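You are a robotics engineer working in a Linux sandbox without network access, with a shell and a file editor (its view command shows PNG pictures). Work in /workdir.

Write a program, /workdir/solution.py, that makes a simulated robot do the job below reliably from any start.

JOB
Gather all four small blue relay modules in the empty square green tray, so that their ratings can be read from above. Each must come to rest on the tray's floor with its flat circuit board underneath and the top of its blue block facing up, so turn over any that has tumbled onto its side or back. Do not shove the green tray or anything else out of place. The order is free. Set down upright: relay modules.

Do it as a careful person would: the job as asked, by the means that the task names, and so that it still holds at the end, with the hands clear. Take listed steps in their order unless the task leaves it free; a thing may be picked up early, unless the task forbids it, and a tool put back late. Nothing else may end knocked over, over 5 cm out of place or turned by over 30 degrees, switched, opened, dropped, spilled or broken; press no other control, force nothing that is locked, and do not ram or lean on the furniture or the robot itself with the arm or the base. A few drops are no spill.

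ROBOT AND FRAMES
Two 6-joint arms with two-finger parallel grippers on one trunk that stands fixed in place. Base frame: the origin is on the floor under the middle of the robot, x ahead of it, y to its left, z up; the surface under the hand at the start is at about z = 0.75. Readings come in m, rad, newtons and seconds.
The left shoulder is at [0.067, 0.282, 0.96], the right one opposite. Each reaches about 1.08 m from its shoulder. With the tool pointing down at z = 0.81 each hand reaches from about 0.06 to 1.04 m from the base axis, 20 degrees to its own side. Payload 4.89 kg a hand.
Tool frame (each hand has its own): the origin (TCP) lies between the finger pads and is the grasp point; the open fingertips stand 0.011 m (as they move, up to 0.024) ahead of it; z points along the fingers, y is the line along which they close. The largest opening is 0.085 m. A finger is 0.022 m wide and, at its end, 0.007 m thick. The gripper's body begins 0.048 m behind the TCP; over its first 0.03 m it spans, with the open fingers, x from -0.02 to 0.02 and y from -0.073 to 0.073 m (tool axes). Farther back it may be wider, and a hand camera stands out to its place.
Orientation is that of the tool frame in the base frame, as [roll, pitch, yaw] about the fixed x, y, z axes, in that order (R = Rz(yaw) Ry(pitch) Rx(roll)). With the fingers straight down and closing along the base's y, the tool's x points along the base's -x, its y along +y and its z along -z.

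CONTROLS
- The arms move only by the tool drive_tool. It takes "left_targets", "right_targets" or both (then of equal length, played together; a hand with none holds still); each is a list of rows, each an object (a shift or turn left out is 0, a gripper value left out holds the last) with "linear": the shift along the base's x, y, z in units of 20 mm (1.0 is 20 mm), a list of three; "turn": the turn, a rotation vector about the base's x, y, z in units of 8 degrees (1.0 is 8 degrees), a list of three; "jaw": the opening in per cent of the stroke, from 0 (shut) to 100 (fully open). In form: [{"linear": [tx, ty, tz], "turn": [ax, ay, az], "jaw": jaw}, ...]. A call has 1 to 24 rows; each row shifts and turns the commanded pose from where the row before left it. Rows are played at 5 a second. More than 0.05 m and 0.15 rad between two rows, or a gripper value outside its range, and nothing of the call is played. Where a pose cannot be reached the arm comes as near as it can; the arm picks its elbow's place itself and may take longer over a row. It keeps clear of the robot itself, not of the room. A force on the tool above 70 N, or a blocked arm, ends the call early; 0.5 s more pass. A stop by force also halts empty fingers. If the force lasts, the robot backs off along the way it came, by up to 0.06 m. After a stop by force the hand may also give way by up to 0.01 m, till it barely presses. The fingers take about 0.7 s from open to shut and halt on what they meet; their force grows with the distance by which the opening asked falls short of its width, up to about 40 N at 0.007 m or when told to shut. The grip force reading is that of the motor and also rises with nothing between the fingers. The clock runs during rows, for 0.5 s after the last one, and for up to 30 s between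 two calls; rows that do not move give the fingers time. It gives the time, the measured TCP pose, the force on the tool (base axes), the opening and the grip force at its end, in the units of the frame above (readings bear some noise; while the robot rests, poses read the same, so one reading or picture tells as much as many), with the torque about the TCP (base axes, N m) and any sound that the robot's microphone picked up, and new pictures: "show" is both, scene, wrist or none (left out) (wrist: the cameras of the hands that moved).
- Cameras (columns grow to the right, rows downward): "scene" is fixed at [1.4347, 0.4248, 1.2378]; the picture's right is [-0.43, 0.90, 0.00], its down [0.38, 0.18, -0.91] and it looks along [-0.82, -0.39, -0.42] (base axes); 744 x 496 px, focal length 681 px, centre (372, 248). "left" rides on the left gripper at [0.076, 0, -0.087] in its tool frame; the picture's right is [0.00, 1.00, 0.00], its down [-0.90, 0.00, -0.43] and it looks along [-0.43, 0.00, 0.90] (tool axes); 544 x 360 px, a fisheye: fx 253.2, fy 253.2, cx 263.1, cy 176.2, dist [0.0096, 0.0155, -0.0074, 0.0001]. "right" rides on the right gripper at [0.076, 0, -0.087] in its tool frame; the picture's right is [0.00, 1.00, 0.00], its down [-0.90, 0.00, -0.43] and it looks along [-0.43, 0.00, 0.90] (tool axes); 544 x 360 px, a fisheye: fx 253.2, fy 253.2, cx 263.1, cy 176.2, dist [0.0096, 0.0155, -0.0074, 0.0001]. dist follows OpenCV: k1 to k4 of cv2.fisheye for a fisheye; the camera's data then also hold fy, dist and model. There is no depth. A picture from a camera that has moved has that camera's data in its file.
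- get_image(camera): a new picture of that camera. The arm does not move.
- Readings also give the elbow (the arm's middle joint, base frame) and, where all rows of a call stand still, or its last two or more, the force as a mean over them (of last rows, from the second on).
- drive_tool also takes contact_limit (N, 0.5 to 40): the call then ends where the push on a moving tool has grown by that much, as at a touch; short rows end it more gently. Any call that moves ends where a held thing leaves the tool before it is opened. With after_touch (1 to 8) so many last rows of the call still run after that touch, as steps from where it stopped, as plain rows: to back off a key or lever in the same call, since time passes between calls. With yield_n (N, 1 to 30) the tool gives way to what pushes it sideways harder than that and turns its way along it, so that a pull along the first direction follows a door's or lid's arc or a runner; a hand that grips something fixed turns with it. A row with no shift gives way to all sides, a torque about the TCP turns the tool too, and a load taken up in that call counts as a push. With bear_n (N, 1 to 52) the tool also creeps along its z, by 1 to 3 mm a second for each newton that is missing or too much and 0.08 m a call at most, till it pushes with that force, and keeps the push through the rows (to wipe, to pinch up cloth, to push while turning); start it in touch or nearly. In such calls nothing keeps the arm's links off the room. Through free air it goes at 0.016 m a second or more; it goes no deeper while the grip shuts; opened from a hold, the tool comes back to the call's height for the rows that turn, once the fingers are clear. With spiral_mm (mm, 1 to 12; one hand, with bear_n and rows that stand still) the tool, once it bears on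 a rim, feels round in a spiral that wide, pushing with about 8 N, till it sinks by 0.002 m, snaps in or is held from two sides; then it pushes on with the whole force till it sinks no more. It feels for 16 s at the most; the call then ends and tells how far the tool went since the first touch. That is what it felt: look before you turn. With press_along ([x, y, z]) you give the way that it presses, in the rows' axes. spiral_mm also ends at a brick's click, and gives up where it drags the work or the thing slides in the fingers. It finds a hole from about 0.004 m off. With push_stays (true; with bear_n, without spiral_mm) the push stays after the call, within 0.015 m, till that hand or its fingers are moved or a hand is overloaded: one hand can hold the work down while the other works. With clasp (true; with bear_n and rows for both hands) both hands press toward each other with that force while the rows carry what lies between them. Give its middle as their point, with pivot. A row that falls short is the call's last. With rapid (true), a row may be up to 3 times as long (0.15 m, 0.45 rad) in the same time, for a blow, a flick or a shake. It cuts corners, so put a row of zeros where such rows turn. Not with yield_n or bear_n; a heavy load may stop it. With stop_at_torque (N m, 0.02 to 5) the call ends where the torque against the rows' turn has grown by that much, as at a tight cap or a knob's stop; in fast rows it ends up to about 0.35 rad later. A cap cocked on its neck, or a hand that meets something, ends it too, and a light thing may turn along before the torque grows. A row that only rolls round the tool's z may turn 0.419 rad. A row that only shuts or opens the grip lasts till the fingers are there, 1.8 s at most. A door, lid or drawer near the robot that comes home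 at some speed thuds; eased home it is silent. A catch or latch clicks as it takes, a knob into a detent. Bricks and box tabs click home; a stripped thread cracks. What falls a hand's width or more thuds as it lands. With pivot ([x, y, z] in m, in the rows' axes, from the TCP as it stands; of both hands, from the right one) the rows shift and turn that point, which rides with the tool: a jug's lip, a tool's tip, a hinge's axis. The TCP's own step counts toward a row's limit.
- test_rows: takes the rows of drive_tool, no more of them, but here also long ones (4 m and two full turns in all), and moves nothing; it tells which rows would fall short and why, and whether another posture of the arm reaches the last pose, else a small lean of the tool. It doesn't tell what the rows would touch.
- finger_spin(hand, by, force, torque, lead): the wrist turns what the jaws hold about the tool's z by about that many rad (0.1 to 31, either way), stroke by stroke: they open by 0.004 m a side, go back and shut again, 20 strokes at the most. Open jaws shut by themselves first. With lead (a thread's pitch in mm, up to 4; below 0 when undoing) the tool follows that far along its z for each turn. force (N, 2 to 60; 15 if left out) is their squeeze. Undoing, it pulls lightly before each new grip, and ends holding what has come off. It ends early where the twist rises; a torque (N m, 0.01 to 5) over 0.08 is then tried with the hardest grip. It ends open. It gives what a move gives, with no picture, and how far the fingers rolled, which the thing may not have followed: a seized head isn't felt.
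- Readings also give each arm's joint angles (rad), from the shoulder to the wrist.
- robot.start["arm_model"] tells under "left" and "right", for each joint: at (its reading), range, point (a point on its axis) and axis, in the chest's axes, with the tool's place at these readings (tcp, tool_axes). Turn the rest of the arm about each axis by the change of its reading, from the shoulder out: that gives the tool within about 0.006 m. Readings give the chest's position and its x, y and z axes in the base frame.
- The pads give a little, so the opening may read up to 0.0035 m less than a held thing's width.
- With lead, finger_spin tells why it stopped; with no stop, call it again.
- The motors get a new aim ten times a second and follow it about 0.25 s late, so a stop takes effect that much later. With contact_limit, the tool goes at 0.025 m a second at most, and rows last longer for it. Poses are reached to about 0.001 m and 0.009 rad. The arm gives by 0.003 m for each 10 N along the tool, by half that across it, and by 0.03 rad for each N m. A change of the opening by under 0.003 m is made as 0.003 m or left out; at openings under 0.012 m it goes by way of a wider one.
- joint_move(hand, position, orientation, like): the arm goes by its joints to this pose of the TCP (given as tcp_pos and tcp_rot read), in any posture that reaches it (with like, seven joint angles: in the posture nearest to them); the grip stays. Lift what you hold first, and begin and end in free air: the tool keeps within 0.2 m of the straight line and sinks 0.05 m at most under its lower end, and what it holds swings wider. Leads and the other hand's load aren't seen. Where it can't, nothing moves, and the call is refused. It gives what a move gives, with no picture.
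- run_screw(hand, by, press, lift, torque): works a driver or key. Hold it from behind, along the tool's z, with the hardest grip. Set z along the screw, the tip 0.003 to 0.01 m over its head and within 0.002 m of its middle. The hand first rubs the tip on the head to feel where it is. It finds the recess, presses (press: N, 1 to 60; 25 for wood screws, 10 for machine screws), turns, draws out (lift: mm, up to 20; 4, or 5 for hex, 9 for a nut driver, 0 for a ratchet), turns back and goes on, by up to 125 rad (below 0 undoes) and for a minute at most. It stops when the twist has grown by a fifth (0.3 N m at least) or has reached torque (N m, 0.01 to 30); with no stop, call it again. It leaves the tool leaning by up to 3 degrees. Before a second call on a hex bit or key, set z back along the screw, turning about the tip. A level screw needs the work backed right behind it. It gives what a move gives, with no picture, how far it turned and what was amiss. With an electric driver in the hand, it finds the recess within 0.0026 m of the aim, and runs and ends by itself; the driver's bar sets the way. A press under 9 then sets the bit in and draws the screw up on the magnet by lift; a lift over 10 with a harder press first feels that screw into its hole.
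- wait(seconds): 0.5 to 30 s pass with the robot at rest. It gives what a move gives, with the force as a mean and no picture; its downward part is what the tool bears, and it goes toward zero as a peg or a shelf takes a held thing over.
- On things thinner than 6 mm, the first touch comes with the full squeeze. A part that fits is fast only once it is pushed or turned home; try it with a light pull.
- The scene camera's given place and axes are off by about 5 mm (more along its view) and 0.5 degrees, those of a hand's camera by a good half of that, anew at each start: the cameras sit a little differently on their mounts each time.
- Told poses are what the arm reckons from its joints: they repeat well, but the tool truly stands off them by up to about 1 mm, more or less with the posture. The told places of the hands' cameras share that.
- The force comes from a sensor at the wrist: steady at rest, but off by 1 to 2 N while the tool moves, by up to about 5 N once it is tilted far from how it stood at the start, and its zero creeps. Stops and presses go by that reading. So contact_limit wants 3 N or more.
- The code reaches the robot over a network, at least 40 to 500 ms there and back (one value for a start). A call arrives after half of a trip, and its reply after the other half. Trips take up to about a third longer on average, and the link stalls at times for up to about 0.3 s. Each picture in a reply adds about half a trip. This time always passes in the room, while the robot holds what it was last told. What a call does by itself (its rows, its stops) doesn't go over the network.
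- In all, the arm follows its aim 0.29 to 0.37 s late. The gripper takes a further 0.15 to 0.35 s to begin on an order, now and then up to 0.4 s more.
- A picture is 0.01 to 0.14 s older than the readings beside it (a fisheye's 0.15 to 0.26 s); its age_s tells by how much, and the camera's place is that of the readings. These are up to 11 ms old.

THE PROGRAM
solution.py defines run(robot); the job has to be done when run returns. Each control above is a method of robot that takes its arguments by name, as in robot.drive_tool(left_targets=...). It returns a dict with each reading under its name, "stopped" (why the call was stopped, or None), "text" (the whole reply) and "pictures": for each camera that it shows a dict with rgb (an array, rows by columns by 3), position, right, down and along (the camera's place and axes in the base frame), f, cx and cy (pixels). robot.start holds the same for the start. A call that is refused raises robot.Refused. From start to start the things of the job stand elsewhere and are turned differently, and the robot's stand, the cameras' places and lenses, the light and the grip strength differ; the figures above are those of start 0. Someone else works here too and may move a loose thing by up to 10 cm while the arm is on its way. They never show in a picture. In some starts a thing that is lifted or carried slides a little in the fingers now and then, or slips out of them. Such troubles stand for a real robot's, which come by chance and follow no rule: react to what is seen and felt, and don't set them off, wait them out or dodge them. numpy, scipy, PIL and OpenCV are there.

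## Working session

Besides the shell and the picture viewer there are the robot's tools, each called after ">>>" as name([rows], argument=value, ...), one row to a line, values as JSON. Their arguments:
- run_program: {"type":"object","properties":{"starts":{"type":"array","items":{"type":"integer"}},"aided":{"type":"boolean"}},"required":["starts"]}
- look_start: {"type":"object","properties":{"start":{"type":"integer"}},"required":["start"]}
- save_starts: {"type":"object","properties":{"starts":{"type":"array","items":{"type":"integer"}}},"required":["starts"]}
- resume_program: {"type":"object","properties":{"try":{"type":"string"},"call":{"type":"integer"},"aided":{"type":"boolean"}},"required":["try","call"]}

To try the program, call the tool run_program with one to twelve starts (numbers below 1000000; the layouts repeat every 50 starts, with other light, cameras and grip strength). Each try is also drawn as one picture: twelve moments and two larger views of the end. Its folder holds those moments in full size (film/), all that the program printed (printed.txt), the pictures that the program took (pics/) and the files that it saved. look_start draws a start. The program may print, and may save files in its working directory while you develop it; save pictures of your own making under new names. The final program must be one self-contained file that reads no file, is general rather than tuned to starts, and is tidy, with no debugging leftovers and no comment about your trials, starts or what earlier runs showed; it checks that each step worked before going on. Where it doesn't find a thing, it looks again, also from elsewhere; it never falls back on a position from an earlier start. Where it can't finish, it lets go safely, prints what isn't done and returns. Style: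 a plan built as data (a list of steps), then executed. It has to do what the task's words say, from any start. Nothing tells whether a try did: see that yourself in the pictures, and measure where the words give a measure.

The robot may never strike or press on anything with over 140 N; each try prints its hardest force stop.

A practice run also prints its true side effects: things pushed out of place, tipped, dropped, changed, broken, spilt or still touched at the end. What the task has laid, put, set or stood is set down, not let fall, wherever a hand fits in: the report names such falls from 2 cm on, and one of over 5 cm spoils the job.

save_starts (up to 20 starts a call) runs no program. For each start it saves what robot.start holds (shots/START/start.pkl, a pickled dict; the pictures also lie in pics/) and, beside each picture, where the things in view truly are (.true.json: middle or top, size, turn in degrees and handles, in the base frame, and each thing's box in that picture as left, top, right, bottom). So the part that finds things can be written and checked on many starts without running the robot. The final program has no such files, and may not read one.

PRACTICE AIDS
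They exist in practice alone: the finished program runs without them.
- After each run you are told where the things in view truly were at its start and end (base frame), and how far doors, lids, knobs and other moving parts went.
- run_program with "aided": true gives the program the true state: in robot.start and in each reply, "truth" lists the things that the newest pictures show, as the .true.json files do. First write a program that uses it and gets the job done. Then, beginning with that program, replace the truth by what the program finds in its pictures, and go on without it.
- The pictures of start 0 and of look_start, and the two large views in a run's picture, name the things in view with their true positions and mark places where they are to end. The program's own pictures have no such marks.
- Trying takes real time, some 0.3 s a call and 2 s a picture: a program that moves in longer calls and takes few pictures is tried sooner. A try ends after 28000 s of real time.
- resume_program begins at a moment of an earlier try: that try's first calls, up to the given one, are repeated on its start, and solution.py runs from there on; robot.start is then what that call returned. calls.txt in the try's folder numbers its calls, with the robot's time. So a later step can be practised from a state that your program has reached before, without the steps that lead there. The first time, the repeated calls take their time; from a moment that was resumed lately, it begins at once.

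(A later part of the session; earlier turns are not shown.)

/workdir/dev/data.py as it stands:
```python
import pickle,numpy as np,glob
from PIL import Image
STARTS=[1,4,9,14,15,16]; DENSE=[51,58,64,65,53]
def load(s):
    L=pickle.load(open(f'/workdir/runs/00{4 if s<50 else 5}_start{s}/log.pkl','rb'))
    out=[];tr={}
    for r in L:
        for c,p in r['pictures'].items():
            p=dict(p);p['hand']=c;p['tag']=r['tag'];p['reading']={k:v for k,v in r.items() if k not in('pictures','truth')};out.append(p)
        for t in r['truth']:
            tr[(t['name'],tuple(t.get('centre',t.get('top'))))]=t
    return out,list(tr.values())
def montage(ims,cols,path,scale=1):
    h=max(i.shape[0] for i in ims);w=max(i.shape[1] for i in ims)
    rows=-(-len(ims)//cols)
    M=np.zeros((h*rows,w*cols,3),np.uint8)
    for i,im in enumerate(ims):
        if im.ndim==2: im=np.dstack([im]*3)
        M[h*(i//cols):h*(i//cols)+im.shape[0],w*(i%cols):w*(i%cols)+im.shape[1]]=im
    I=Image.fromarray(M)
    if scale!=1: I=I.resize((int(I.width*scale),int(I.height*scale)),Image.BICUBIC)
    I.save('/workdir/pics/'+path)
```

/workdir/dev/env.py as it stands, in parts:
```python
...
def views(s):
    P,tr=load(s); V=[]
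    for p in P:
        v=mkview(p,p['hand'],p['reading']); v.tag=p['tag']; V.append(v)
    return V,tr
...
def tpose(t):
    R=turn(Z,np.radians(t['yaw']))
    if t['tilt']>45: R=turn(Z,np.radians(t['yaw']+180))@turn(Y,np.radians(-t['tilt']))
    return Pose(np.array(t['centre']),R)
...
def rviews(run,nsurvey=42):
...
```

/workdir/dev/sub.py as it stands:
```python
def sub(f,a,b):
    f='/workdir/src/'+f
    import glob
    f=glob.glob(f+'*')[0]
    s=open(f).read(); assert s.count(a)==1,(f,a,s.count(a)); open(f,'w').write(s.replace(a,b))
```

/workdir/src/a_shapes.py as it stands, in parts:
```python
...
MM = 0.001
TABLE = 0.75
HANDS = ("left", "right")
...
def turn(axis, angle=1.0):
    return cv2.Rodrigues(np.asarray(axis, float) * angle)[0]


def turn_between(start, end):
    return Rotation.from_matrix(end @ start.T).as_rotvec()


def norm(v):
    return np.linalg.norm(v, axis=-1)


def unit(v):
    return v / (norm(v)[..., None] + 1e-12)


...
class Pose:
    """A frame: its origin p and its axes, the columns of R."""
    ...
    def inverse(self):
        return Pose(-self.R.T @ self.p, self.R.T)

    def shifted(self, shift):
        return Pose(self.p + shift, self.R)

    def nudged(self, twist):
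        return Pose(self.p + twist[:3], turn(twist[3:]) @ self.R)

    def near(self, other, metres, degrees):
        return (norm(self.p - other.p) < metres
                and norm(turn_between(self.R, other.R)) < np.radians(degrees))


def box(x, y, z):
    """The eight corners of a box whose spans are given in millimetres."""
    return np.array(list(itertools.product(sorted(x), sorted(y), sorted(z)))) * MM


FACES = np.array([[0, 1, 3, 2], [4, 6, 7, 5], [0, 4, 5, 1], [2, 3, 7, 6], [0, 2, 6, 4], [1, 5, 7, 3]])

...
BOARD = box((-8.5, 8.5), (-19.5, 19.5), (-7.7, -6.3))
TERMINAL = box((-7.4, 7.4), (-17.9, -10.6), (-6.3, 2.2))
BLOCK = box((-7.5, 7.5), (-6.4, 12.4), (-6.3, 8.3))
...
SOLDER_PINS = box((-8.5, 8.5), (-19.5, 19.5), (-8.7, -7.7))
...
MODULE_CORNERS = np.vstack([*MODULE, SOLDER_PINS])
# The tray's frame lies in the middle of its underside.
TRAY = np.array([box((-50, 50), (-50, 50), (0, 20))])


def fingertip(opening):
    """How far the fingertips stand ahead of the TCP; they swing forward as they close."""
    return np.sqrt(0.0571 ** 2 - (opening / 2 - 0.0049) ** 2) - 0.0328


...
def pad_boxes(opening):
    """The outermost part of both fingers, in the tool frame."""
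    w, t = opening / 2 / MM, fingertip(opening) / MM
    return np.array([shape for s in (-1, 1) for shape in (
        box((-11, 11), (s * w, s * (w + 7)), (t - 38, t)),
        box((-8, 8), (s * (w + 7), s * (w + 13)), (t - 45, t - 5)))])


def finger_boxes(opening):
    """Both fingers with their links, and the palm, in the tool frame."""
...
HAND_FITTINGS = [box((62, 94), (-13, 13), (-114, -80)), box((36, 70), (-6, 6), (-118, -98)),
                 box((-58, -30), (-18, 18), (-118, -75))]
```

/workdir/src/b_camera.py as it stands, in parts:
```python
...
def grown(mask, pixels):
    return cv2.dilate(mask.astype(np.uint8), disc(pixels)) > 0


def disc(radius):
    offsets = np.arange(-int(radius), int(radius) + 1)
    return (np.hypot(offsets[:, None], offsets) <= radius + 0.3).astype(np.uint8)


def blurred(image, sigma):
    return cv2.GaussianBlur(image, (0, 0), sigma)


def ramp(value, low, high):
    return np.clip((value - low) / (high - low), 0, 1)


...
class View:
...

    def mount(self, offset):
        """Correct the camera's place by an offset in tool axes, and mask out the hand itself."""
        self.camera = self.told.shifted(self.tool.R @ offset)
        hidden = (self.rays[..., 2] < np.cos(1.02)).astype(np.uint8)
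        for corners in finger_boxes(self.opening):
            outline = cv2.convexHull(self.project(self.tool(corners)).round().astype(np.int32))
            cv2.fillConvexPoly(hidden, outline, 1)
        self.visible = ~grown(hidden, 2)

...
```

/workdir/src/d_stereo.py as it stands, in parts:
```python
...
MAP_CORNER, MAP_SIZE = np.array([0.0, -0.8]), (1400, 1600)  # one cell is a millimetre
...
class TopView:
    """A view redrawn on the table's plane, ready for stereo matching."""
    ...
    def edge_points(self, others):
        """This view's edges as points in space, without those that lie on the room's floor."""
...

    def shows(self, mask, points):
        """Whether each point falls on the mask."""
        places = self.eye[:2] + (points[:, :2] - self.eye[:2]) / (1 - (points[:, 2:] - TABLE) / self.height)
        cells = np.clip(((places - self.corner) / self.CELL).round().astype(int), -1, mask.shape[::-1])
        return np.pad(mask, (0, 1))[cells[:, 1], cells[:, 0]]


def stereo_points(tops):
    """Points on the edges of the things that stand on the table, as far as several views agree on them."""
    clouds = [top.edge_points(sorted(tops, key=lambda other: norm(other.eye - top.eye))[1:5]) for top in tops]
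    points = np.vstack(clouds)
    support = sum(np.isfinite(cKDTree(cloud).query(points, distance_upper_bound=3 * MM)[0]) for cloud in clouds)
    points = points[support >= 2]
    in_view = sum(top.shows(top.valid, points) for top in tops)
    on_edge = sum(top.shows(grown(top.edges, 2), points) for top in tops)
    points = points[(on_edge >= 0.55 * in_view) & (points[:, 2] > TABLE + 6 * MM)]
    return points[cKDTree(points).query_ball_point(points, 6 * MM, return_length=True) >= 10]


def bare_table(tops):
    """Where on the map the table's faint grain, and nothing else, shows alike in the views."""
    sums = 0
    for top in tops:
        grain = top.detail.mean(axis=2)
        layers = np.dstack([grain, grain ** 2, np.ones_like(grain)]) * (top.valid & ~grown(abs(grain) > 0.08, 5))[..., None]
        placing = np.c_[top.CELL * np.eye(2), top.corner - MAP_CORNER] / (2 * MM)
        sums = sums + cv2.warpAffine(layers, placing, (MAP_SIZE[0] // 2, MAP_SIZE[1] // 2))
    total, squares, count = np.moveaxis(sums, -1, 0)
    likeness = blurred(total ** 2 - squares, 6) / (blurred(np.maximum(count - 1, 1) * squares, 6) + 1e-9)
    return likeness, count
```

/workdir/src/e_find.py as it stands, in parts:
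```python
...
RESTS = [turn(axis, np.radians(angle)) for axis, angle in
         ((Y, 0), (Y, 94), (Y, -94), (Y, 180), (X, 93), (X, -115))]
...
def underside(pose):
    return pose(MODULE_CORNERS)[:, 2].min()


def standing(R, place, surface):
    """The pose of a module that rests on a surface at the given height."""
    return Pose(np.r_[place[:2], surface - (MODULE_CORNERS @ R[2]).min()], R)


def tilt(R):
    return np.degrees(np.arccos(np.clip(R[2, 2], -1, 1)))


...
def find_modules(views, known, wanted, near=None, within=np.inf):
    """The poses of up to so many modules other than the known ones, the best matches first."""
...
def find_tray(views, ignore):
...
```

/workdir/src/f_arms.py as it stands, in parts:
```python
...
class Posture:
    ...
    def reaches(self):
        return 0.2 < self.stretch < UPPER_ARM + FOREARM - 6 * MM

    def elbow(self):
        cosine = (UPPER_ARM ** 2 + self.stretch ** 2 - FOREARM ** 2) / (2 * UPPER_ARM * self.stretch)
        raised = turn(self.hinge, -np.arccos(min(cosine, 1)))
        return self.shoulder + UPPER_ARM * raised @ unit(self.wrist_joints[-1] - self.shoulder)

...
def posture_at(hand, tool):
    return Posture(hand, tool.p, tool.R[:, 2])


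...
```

View /workdir/pics/a.png

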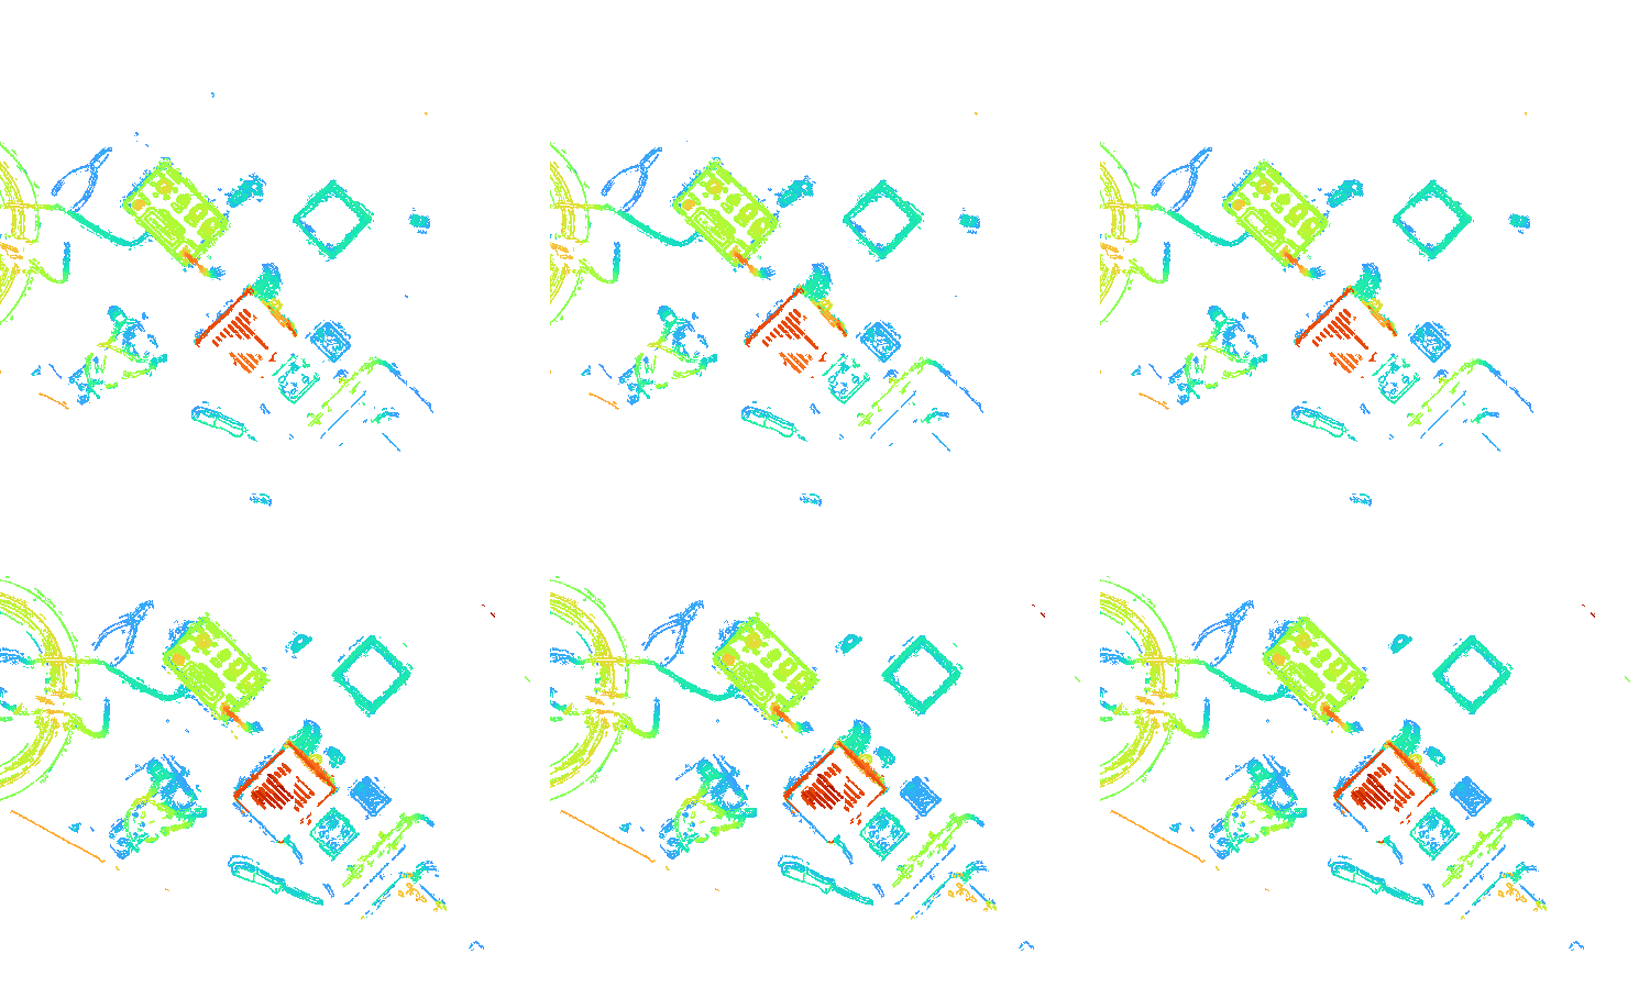

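```bash
cd /workdir/dev && python - <<'E'
from sub import sub
s=open('/workdir/src/d_stereo.py').read()
s=s[:s.index('    def shows(')].rstrip()+'''


def stereo_points(tops):
    """Points on the edges of the things that stand on the table, as far as two views agree on them."""
    clouds = [top.edge_points(sorted(tops, key=lambda other: norm(other.eye - top.eye))[1:5]) for top in tops]
    points = np.vstack(clouds)
    support = sum(np.isfinite(cKDTree(cloud).query(points, distance_upper_bound=3 * MM)[0]) for cloud in clouds)
    points = points[(support >= 2) & (points[:, 2] > TABLE + 6 * MM)]
    return points[cKDTree(points).query_ball_point(points, 6 * MM, return_length=True) >= 10]


def bare_table(tops):
    """A mask of the map where the table's faint grain, and nothing else, shows alike in the views."""
    sums = 0
    for top in tops:
        grain = top.detail.mean(axis=2)
        faint = top.valid & ~grown(abs(grain) > 0.08, 5)
        layers = np.dstack([grain, grain ** 2, np.ones_like(grain)]) * faint[..., None]
        placing = np.c_[top.CELL * np.eye(2), top.corner - MAP_CORNER] / MM
        sums = sums + cv2.warpAffine(layers, placing, MAP_SIZE)
    total, squares, count = np.moveaxis(sums, -1, 0)
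    return (blurred(total ** 2 - squares, 12) > 0.3 * blurred((count - 1) * squares, 12)) & (count > 2.5)
'''
open('/workdir/src/d_stereo.py','w').write(s)
sub('b_','''    def mount(self, offset):
        """Correct the camera's place by an offset in tool axes, and mask out the hand itself."""''','''    def mount(self, offset, load=()):
        """Correct the camera's place by an offset in tool axes, and mask out the hand and its load."""''')
sub('b_','''for corners in finger_boxes(self.opening):''','''for corners in [*finger_boxes(self.opening), *load]:''')
sub('a_','''TRAY = np.array([box((-50, 50), (-50, 50), (0, 20))])
''','''TRAY = np.array([box((-50, 50), (-50, 50), (0, 20))])
TRAY_WALLS = np.array([box((47, 50), (-50, 50), (0, 20)) @ turn(Z, k * np.pi / 2) for k in range(4)])
TRAY_FLOOR, TRAY_INSIDE = 2 * MM, 47 * MM
''')
sub('a_','''FACES = np.array(''','''def surface_points(boxes, spacing):
    points = []
    for corners in boxes:
        edges = corners[[4, 2, 1]] - corners[0]
        shares = np.array(list(itertools.product(*[np.linspace(0, 1, int(n) + 2) for n in norm(edges) / spacing])))
        points.append(corners[0] + shares[(shares % 1 == 0).any(axis=1)] @ edges)
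    return np.vstack(points)


FACES = np.array(''')
E
cat > ../src/g_plan.py <<'E'


# ---------------------------------------------------------------------------- keeping clear

MODULE_POINTS = surface_points([SOLDER_PINS, TERMINAL, BLOCK], 5 * MM)
WRIST_UNDERSIDE = 0.045 * np.array([-Z] + [turn(Z, k * np.pi / 5) @ turn(Y, dip) @ X
                                           for dip in (0, 0.5, 1.0) for k in range(10)])


@lru_cache(maxsize=None)
def hand_points(opening_mm):
    """Points on either pad and on the rest of the hand, in the tool frame."""
    boxes = finger_boxes(opening_mm * MM)
    return (surface_points(boxes[:2], 4 * MM), surface_points(boxes[2:4], 4 * MM),
            surface_points(boxes[4:] + HAND_FITTINGS, 13 * MM))


def arm_points(hand, tool, opening):
    """Points on either pad, on the rest of the hand, and on the wrist and forearm."""
    posture = posture_at(hand, tool)
    joints = [tool(-0.135 * Z), *posture.wrist_joints, (posture.wrist_joints[-1] + posture.elbow()) / 2]
    middles = np.vstack([np.linspace(a, b + 0.15 * (b - a), 4) for a, b in zip(joints, joints[1:])])
    return [*map(tool, hand_points(round(opening / MM))), (middles[:, None] + WRIST_UNDERSIDE).reshape(-1, 3)]


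class HeightMap:
    """The heights of the obstacles, as they are and grown sideways and upward in steps."""

    STEP, MARGIN = 2 * MM, 20 * MM

    def __init__(self, points, boxes):
        heights = np.zeros(MAP_SIZE[::-1], np.uint8)
        for corners in sorted(boxes, key=lambda corners: corners[:, 2].max()):
            outline = ((corners[:, :2] - MAP_CORNER) / MM).round().astype(np.int32)
            cv2.fillConvexPoly(heights, cv2.convexHull(outline), (corners[:, 2].max() - TABLE) / MM)
        np.maximum.at(heights, self.cells(points), np.clip((points[:, 2] - TABLE) / MM, 0, 230).astype(np.uint8))
        levels = [heights]
        for _ in range(round(self.MARGIN / self.STEP)):
            wider = cv2.dilate(levels[-1], disc(self.STEP / MM))
            levels.append(wider + (wider > 0) * np.uint8(self.STEP / MM))
        self.levels = np.dstack(levels)

    @staticmethod
    def cells(points):
        cells = np.clip(((points[..., :2] - MAP_CORNER) / MM + 0.5).astype(int), 0, np.subtract(MAP_SIZE, 1))
        return cells[..., 1], cells[..., 0]

    def crowding(self, points, wanted):
        """A cost for coming nearer to an obstacle than wanted."""
        clear = self.levels[self.cells(points)] < np.maximum((points[:, 2:] - TABLE) / MM, 1)
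        gap, hits = clear.all(axis=0).sum() * self.STEP, (~clear[:, 0]).sum()
        return 4 * max(1 - gap / wanted, 0) ** 2 + 4 * np.log1p(hits)

    def rise_to_clear(self, points):
        """How far the points have to go up to keep the full margin from the table and all on it."""
        tops = TABLE + np.maximum(self.levels[self.cells(points)][:, -1] * MM, self.MARGIN)
        return (tops - points[:, 2]).max()


# ---------------------------------------------------------------------------- choosing a move

Grip = namedtuple("Grip", "cost tool width opening")  # the tool's pose is in the module's frame
Goal = namedtuple("Goal", "cost pose")
Move = namedtuple("Move", "cost hand module grip goal")

RELEASE_GAP = 7 * MM
MAX_LEAN = np.radians(68)
SLOTS = np.array([[x, y, 0] for x in (-18, 18) for y in (-22.2, 22.2)]) * MM
SOLID_PARTS = np.array([BOARD, TERMINAL, BLOCK])


def floor_cost(gap):
    """A cost for bringing the pads within that gap of the surface under a module."""
    return np.maximum(1 - gap / (6 * MM), 0) ** 2 * 0.6 + np.maximum(1 - gap / MM, 0)


def pad_reach(width, up):
    """How far the closed pads reach below the TCP; up is given in the tool's axes."""
    return -(pad_boxes(width) @ up).min()


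def grips_along(axis, R, ups):
    """The grips of a tool turned by R, which closes along one of the module's axes."""
    sides, depths = np.arange(-15, 16, 1.5) * MM, np.arange(-12, 12, 0.5) * MM
    sides += BLOCK.mean(axis=0) @ R[:, 0]
    spans = np.sort(SOLID_PARTS[:, [0, 7], axis])

    def covered(slack, lift=np.zeros(3)):
        """The area of each part that a pad covers, for each place of its tip."""
        areas = []
        for low, high in SOLID_PARTS[:, [0, 7]]:
            shares = np.insert(np.indices((12, 12)).reshape(2, -1).T + 0.5, axis, 0, axis=1) / 12
            x, _, z = ((low + shares * (high - low) - lift) @ R).T
            count = (abs(x - sides[:, None]) < 11 * MM + slack).astype(float) @ (z[:, None] < depths + slack)
            areas.append(count / len(x) * np.delete(high - low, axis).prod())
        return np.dstack(areas)

    surely, maybe = covered(-1.5 * MM), covered(1.5 * MM) > 0
    passed = sum(covered(2 * MM, height * MM * up) for up in ups for height in (0, 8, 16)) > 0
    best = {}
    for (i, j), parts in ((ij, maybe[ij]) for ij in zip(*np.nonzero(surely.any(axis=2)))):
        ends = spans[parts, 0].min(), spans[parts, 1].max()
        area = min(surely[i, j, abs(spans[:, k] - ends[k]) < 0.5 * MM].sum() for k in (0, 1))
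        if area == 0:
            continue
        width, middle = ends[1] - ends[0], np.mean(ends)
        tool = Pose(R @ [sides[i], 0, depths[j] - fingertip(width)] + middle * R[:, 1], R)
        gaps = [tool.p @ up - pad_reach(width, up @ R) - (MODULE_CORNERS @ up).min() for up in ups]
        cost = 3 * np.exp(-np.sqrt(area) / (6 * MM)) + sum(map(floor_cost, gaps))
        grip = Grip(cost, tool, width, 2 * abs(spans[passed[i, j]] - middle).max() + RELEASE_GAP)
        if gaps[0] > MM and cost < best.get((i // 2, ends), (6,))[0]:
            best[i // 2, ends] = grip
    return list(best.values())


def grip_families(ups):
    """Lists of like grips for a module whose up direction, in its own frame, is one now and another later."""
    for axis, closing in enumerate(np.eye(3)):
        if abs(ups @ closing).max() > 0.65:
            continue
        down = -unit(ups.sum(axis=0) * (1 - closing))
        for lean in np.radians([0, 5, -5, 10, -10, 15, -15, 22, -22, 30, -30, 40, -40]):
            along = turn(closing, lean) @ down
            if (ups @ -along).min() < np.cos(MAX_LEAN - 0.1):
                continue
            tight = grips_along(axis, np.column_stack([np.cross(closing, along), closing, along]), ups)
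            grips = [grip._replace(cost=grip.cost + extra, opening=grip.opening + wider * MM)
                     for grip in tight for extra, wider in ((0.6, 0), (0, 8))]
            yield grips
            yield [grip._replace(tool=grip.tool @ Pose(np.zeros(3), turn(Z, np.pi))) for grip in grips]


def pose_cost(heights, hand, tool, opening):
    """What speaks against having a hand there: its lean, the arm's stretch, and all that it comes near."""
    posture, lean = posture_at(hand, tool), np.arccos(min(-tool.R[2, 2], 1))
    above = posture_at(hand, tool.shifted(0.1 * Z))
    roll = abs(posture.roll(tool.R))
    if lean > MAX_LEAN or roll > 2.9 or not (posture.reaches() and above.reaches()):
        return np.inf
    groups = arm_points(hand, tool, opening)
    lowest = min(points[:, 2].min() for points in groups[2:]) - TABLE
    return (sum(heights.crowding(points, wanted * MM) for points, wanted in zip(groups, (8, 8, 18, 22)))
            + (4 * max(1 - lowest / (18 * MM), 0)) ** 2
            + lean ** 2 + 0.05 * roll + 0.5 * above.stretch + ramp(above.stretch, 0.78, 0.82))


def best_goal(heights, hand, held, opening, goals, bound=np.inf):
    """The cheapest goal, with its whole cost, for a module held like that; None if none is under the bound."""
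    best, grip = None, held.inverse()
    for goal in goals:
        if goal.cost < bound:
            tool = goal.pose @ grip
            gap = tool.p[2] - pad_reach(opening, tool.R[2]) - underside(goal.pose)
            cost = goal.cost + floor_cost(gap) + pose_cost(heights, hand, tool, opening)
            if cost < bound:
                best, bound = Goal(cost, goal.pose), cost
    return best


def best_move(heights, module, goals, blocked):
    """The cheapest way to take a module to one of the goals, shunning tool poses that were blocked before."""
    best, rests = Move(np.inf, None, module, None, None), {}
    for goal in sorted(goals, key=lambda goal: goal.cost):
        rests.setdefault(tuple(goal.pose.R[2].round(3)), []).append(goal)
    for up, goals in rests.items():
        if goals[0].cost >= best.cost:
            break
        picks = []
        for grips, hand in itertools.product(grip_families(np.array([module.R[2], up])), HANDS):
            pick = Move(best.cost - goals[0].cost, hand, module, None, None)
            for grip in sorted(grips, key=lambda grip: grip.cost):
                if grip.cost < pick.cost:
                    tool = module @ grip.tool
                    cost = (grip.cost + pose_cost(heights, hand, tool, grip.opening)
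                            + 2 * sum(tool.near(other, 12 * MM, 20) for other in blocked))
                    pick = pick._replace(cost=cost, grip=grip) if cost < pick.cost else pick
            picks += [pick] if pick.grip else []
        for pick in sorted(picks, key=lambda pick: pick.cost):
            goal = best_goal(heights, pick.hand, pick.grip.tool.inverse(), pick.grip.width + RELEASE_GAP,
                             goals, best.cost - pick.cost)
            if goal:
                best = pick._replace(cost=pick.cost + goal.cost, goal=goal.pose)
    return best


def spaced_out(goals, distance, count):
    """The cheapest goals that differ from each other."""
    kept = []
    for goal in sorted(goals, key=lambda goal: goal.cost):
        if len(kept) < count and not any(goal.pose.near(other.pose, distance, 20) for other in kept):
            kept.append(goal)
    return kept


def tray_goals(heights, tray):
    """Places in the tray: its free slots, and at a higher cost wherever else a module fits in."""
    goals, nudges = [], np.arange(-12, 21, 2) * MM
    for slot, dx, dy, quarter in itertools.product(SLOTS, nudges, nudges, (0, 1)):
        pose = tray @ standing(turn(Z, quarter * np.pi / 2), slot - np.sign(slot) * (dx, dy, 0), TRAY_FLOOR)
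        crowding = heights.crowding(pose(MODULE_POINTS), 6 * MM)
        if crowding < 2:
            goals.append(Goal(crowding + 0.7 * np.sqrt(np.hypot(dx, dy) / MM) + 2 * quarter, pose))
    return [Goal(cost, pose.nudged(np.r_[0, 0, 0, angle * Z]))
            for cost, pose in spaced_out(goals, 1.5 * MM, 8) + spaced_out(goals, 8 * MM, 10) for angle in (0, np.pi)]


def work_left(R):
    """A cost for the moves that a module lying like that on the table still needs."""
    return 7 * (1 + round(tilt(R) / 90))


def table_goals(heights, bare, near):
    """Roomy places on the bare table near the given points, for every way but on end."""
    free = bare & (heights.levels[..., 2] == 0)
    room = cv2.distanceTransform(free.astype(np.uint8), cv2.DIST_L2, 5)[::15, ::15] * MM
    spots = []
    for row, column in np.argwhere(room > 25 * MM):
        place = np.r_[MAP_CORNER + 15 * MM * np.array([column, row]), TABLE]
        cost = 3 * max(1 - room[row, column] / 0.06, 0) + sum(3 * norm(place - point) for point in near)
        spots.append(Goal(cost, Pose(place, np.eye(3))))
    return [Goal(cost + work_left(rest), standing(turn(Z, k * np.pi / 6) @ rest, spot.p, TABLE))
            for cost, spot in spaced_out(spots, 0.05, 5) for rest in RESTS[:4] for k in range(12)]
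E
cat > t10.py <<'E'
import env
from env import *
for s in map(int,sys.argv[1:]):
    V,tr=rviews(f'006_start{s}'); t=time.time()
    tops=[TopView(v) for v in V]
    bare=bare_table(tops); print('bare',time.time()-t)
    P,sup,iv,oe,L,C,_=pickle.load(open(f'/tmp/st{s}.pkl','rb'))
    Q=P[(sup>=2)&(P[:,2]>TABLE+0.006)]
    Q=Q[cKDTree(Q).query_ball_point(Q, 6 * MM, return_length=True) >= 10]
    ms=find_modules(V,[],4); tray=find_tray(V,[])
    ts=[tpose(t) for t in tr if t['name']=='relay module']
    for m in ms:
        T=min(ts,key=lambda q:norm(q.p-m.p)); print(s,m.p,(m.p-T.p)*1000,np.degrees(norm(turn_between(T.R,m.R))).round(1))
    pickle.dump((Q,bare,[(m.p,m.R) for m in ms],(tray.p,tray.R)),open(f'/tmp/w{s}.pkl','wb'))
E
(OMP_NUM_THREADS=1 python t10.py 51 64 15 >o1 &  OMP_NUM_THREADS=1 python t10.py 59 110 66 >o2; wait); cat o1 o2
```

```text
bare 3.3156747817993164
51 [0.7027 0.2622 0.7595] [ 0.6573 -1.7638  0.4906] 0.3
51 [ 0.6408 -0.0399  0.7573] [ 0.7522 -1.8867 -0.7272] 1.3
51 [ 0.8767 -0.284   0.762 ] [-0.3296 -0.981  -0.0426] 0.7
51 [ 0.6613 -0.0687  0.7591] [ 0.2544 -1.7125  0.133 ] 0.8
bare 3.2068886756896973
64 [1.0425 0.3268 0.7622] [-2.5009  2.7726  3.1559] 0.8
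64 [ 0.381  -0.0963  0.7575] [-0.007   0.7225 -1.5221] 0.3
64 [ 0.6417 -0.0252  0.7586] [-0.2744 -0.1612  0.5628] 0.5
64 [ 0.8765 -0.2833  0.7616] [-0.4751 -0.3246 -0.3921] 0.1
bare 2.951955556869507
15 [ 0.3101 -0.0246  0.7598] [1.0809 0.4309 0.8217] 0.5
15 [0.5712 0.0454 0.7589] [ 0.165  -0.5698  0.8579] 0.5
15 [0.7781 0.1134 0.7598] [-0.894  -0.5538  0.8288] 0.5
15 [ 0.8062 -0.2115  0.7616] [ 0.1971  0.5065 -0.446 ] 0.3
bare 3.0932674407958984
59 [ 0.4945 -0.1418  0.7571] [ 1.5312  0.2443 -1.8758] 0.5
59 [0.7593 0.0018 0.7581] [ 2.3351 -0.1976 -0.887 ] 0.5
59 [ 0.6504 -0.0092  0.7571] [ 1.361  -0.1898 -0.8744] 1.2
59 [ 0.8778 -0.2839  0.7624] [ 0.7701 -0.8906  0.4121] 0.3
bare 2.9998586177825928
110 [ 0.5663 -0.0579  0.7583] [ 1.2836  1.0584 -0.7221] 1.2
110 [0.9846 0.3521 0.7587] [ 0.6239  3.0826 -0.3325] 0.2
110 [0.6423 0.0466 0.7576] [ 0.2617  0.596  -0.3942] 0.2
110 [ 0.8776 -0.2119  0.7619] [ 1.6128  0.1467 -0.0556] 0.6
bare 3.161566972732544
66 [0.544  0.2139 0.7577] [-0.0359 -0.141  -1.3498] 0.4
66 [0.6265 0.0592 0.7582] [ 0.5046  0.2272 -0.8436] 0.5
66 [0.5704 0.0453 0.7572] [-0.5698 -0.7253 -0.7515] 0.4
66 [ 0.8064 -0.2122  0.7613] [ 0.351  -0.153  -0.7355] 0.0
```

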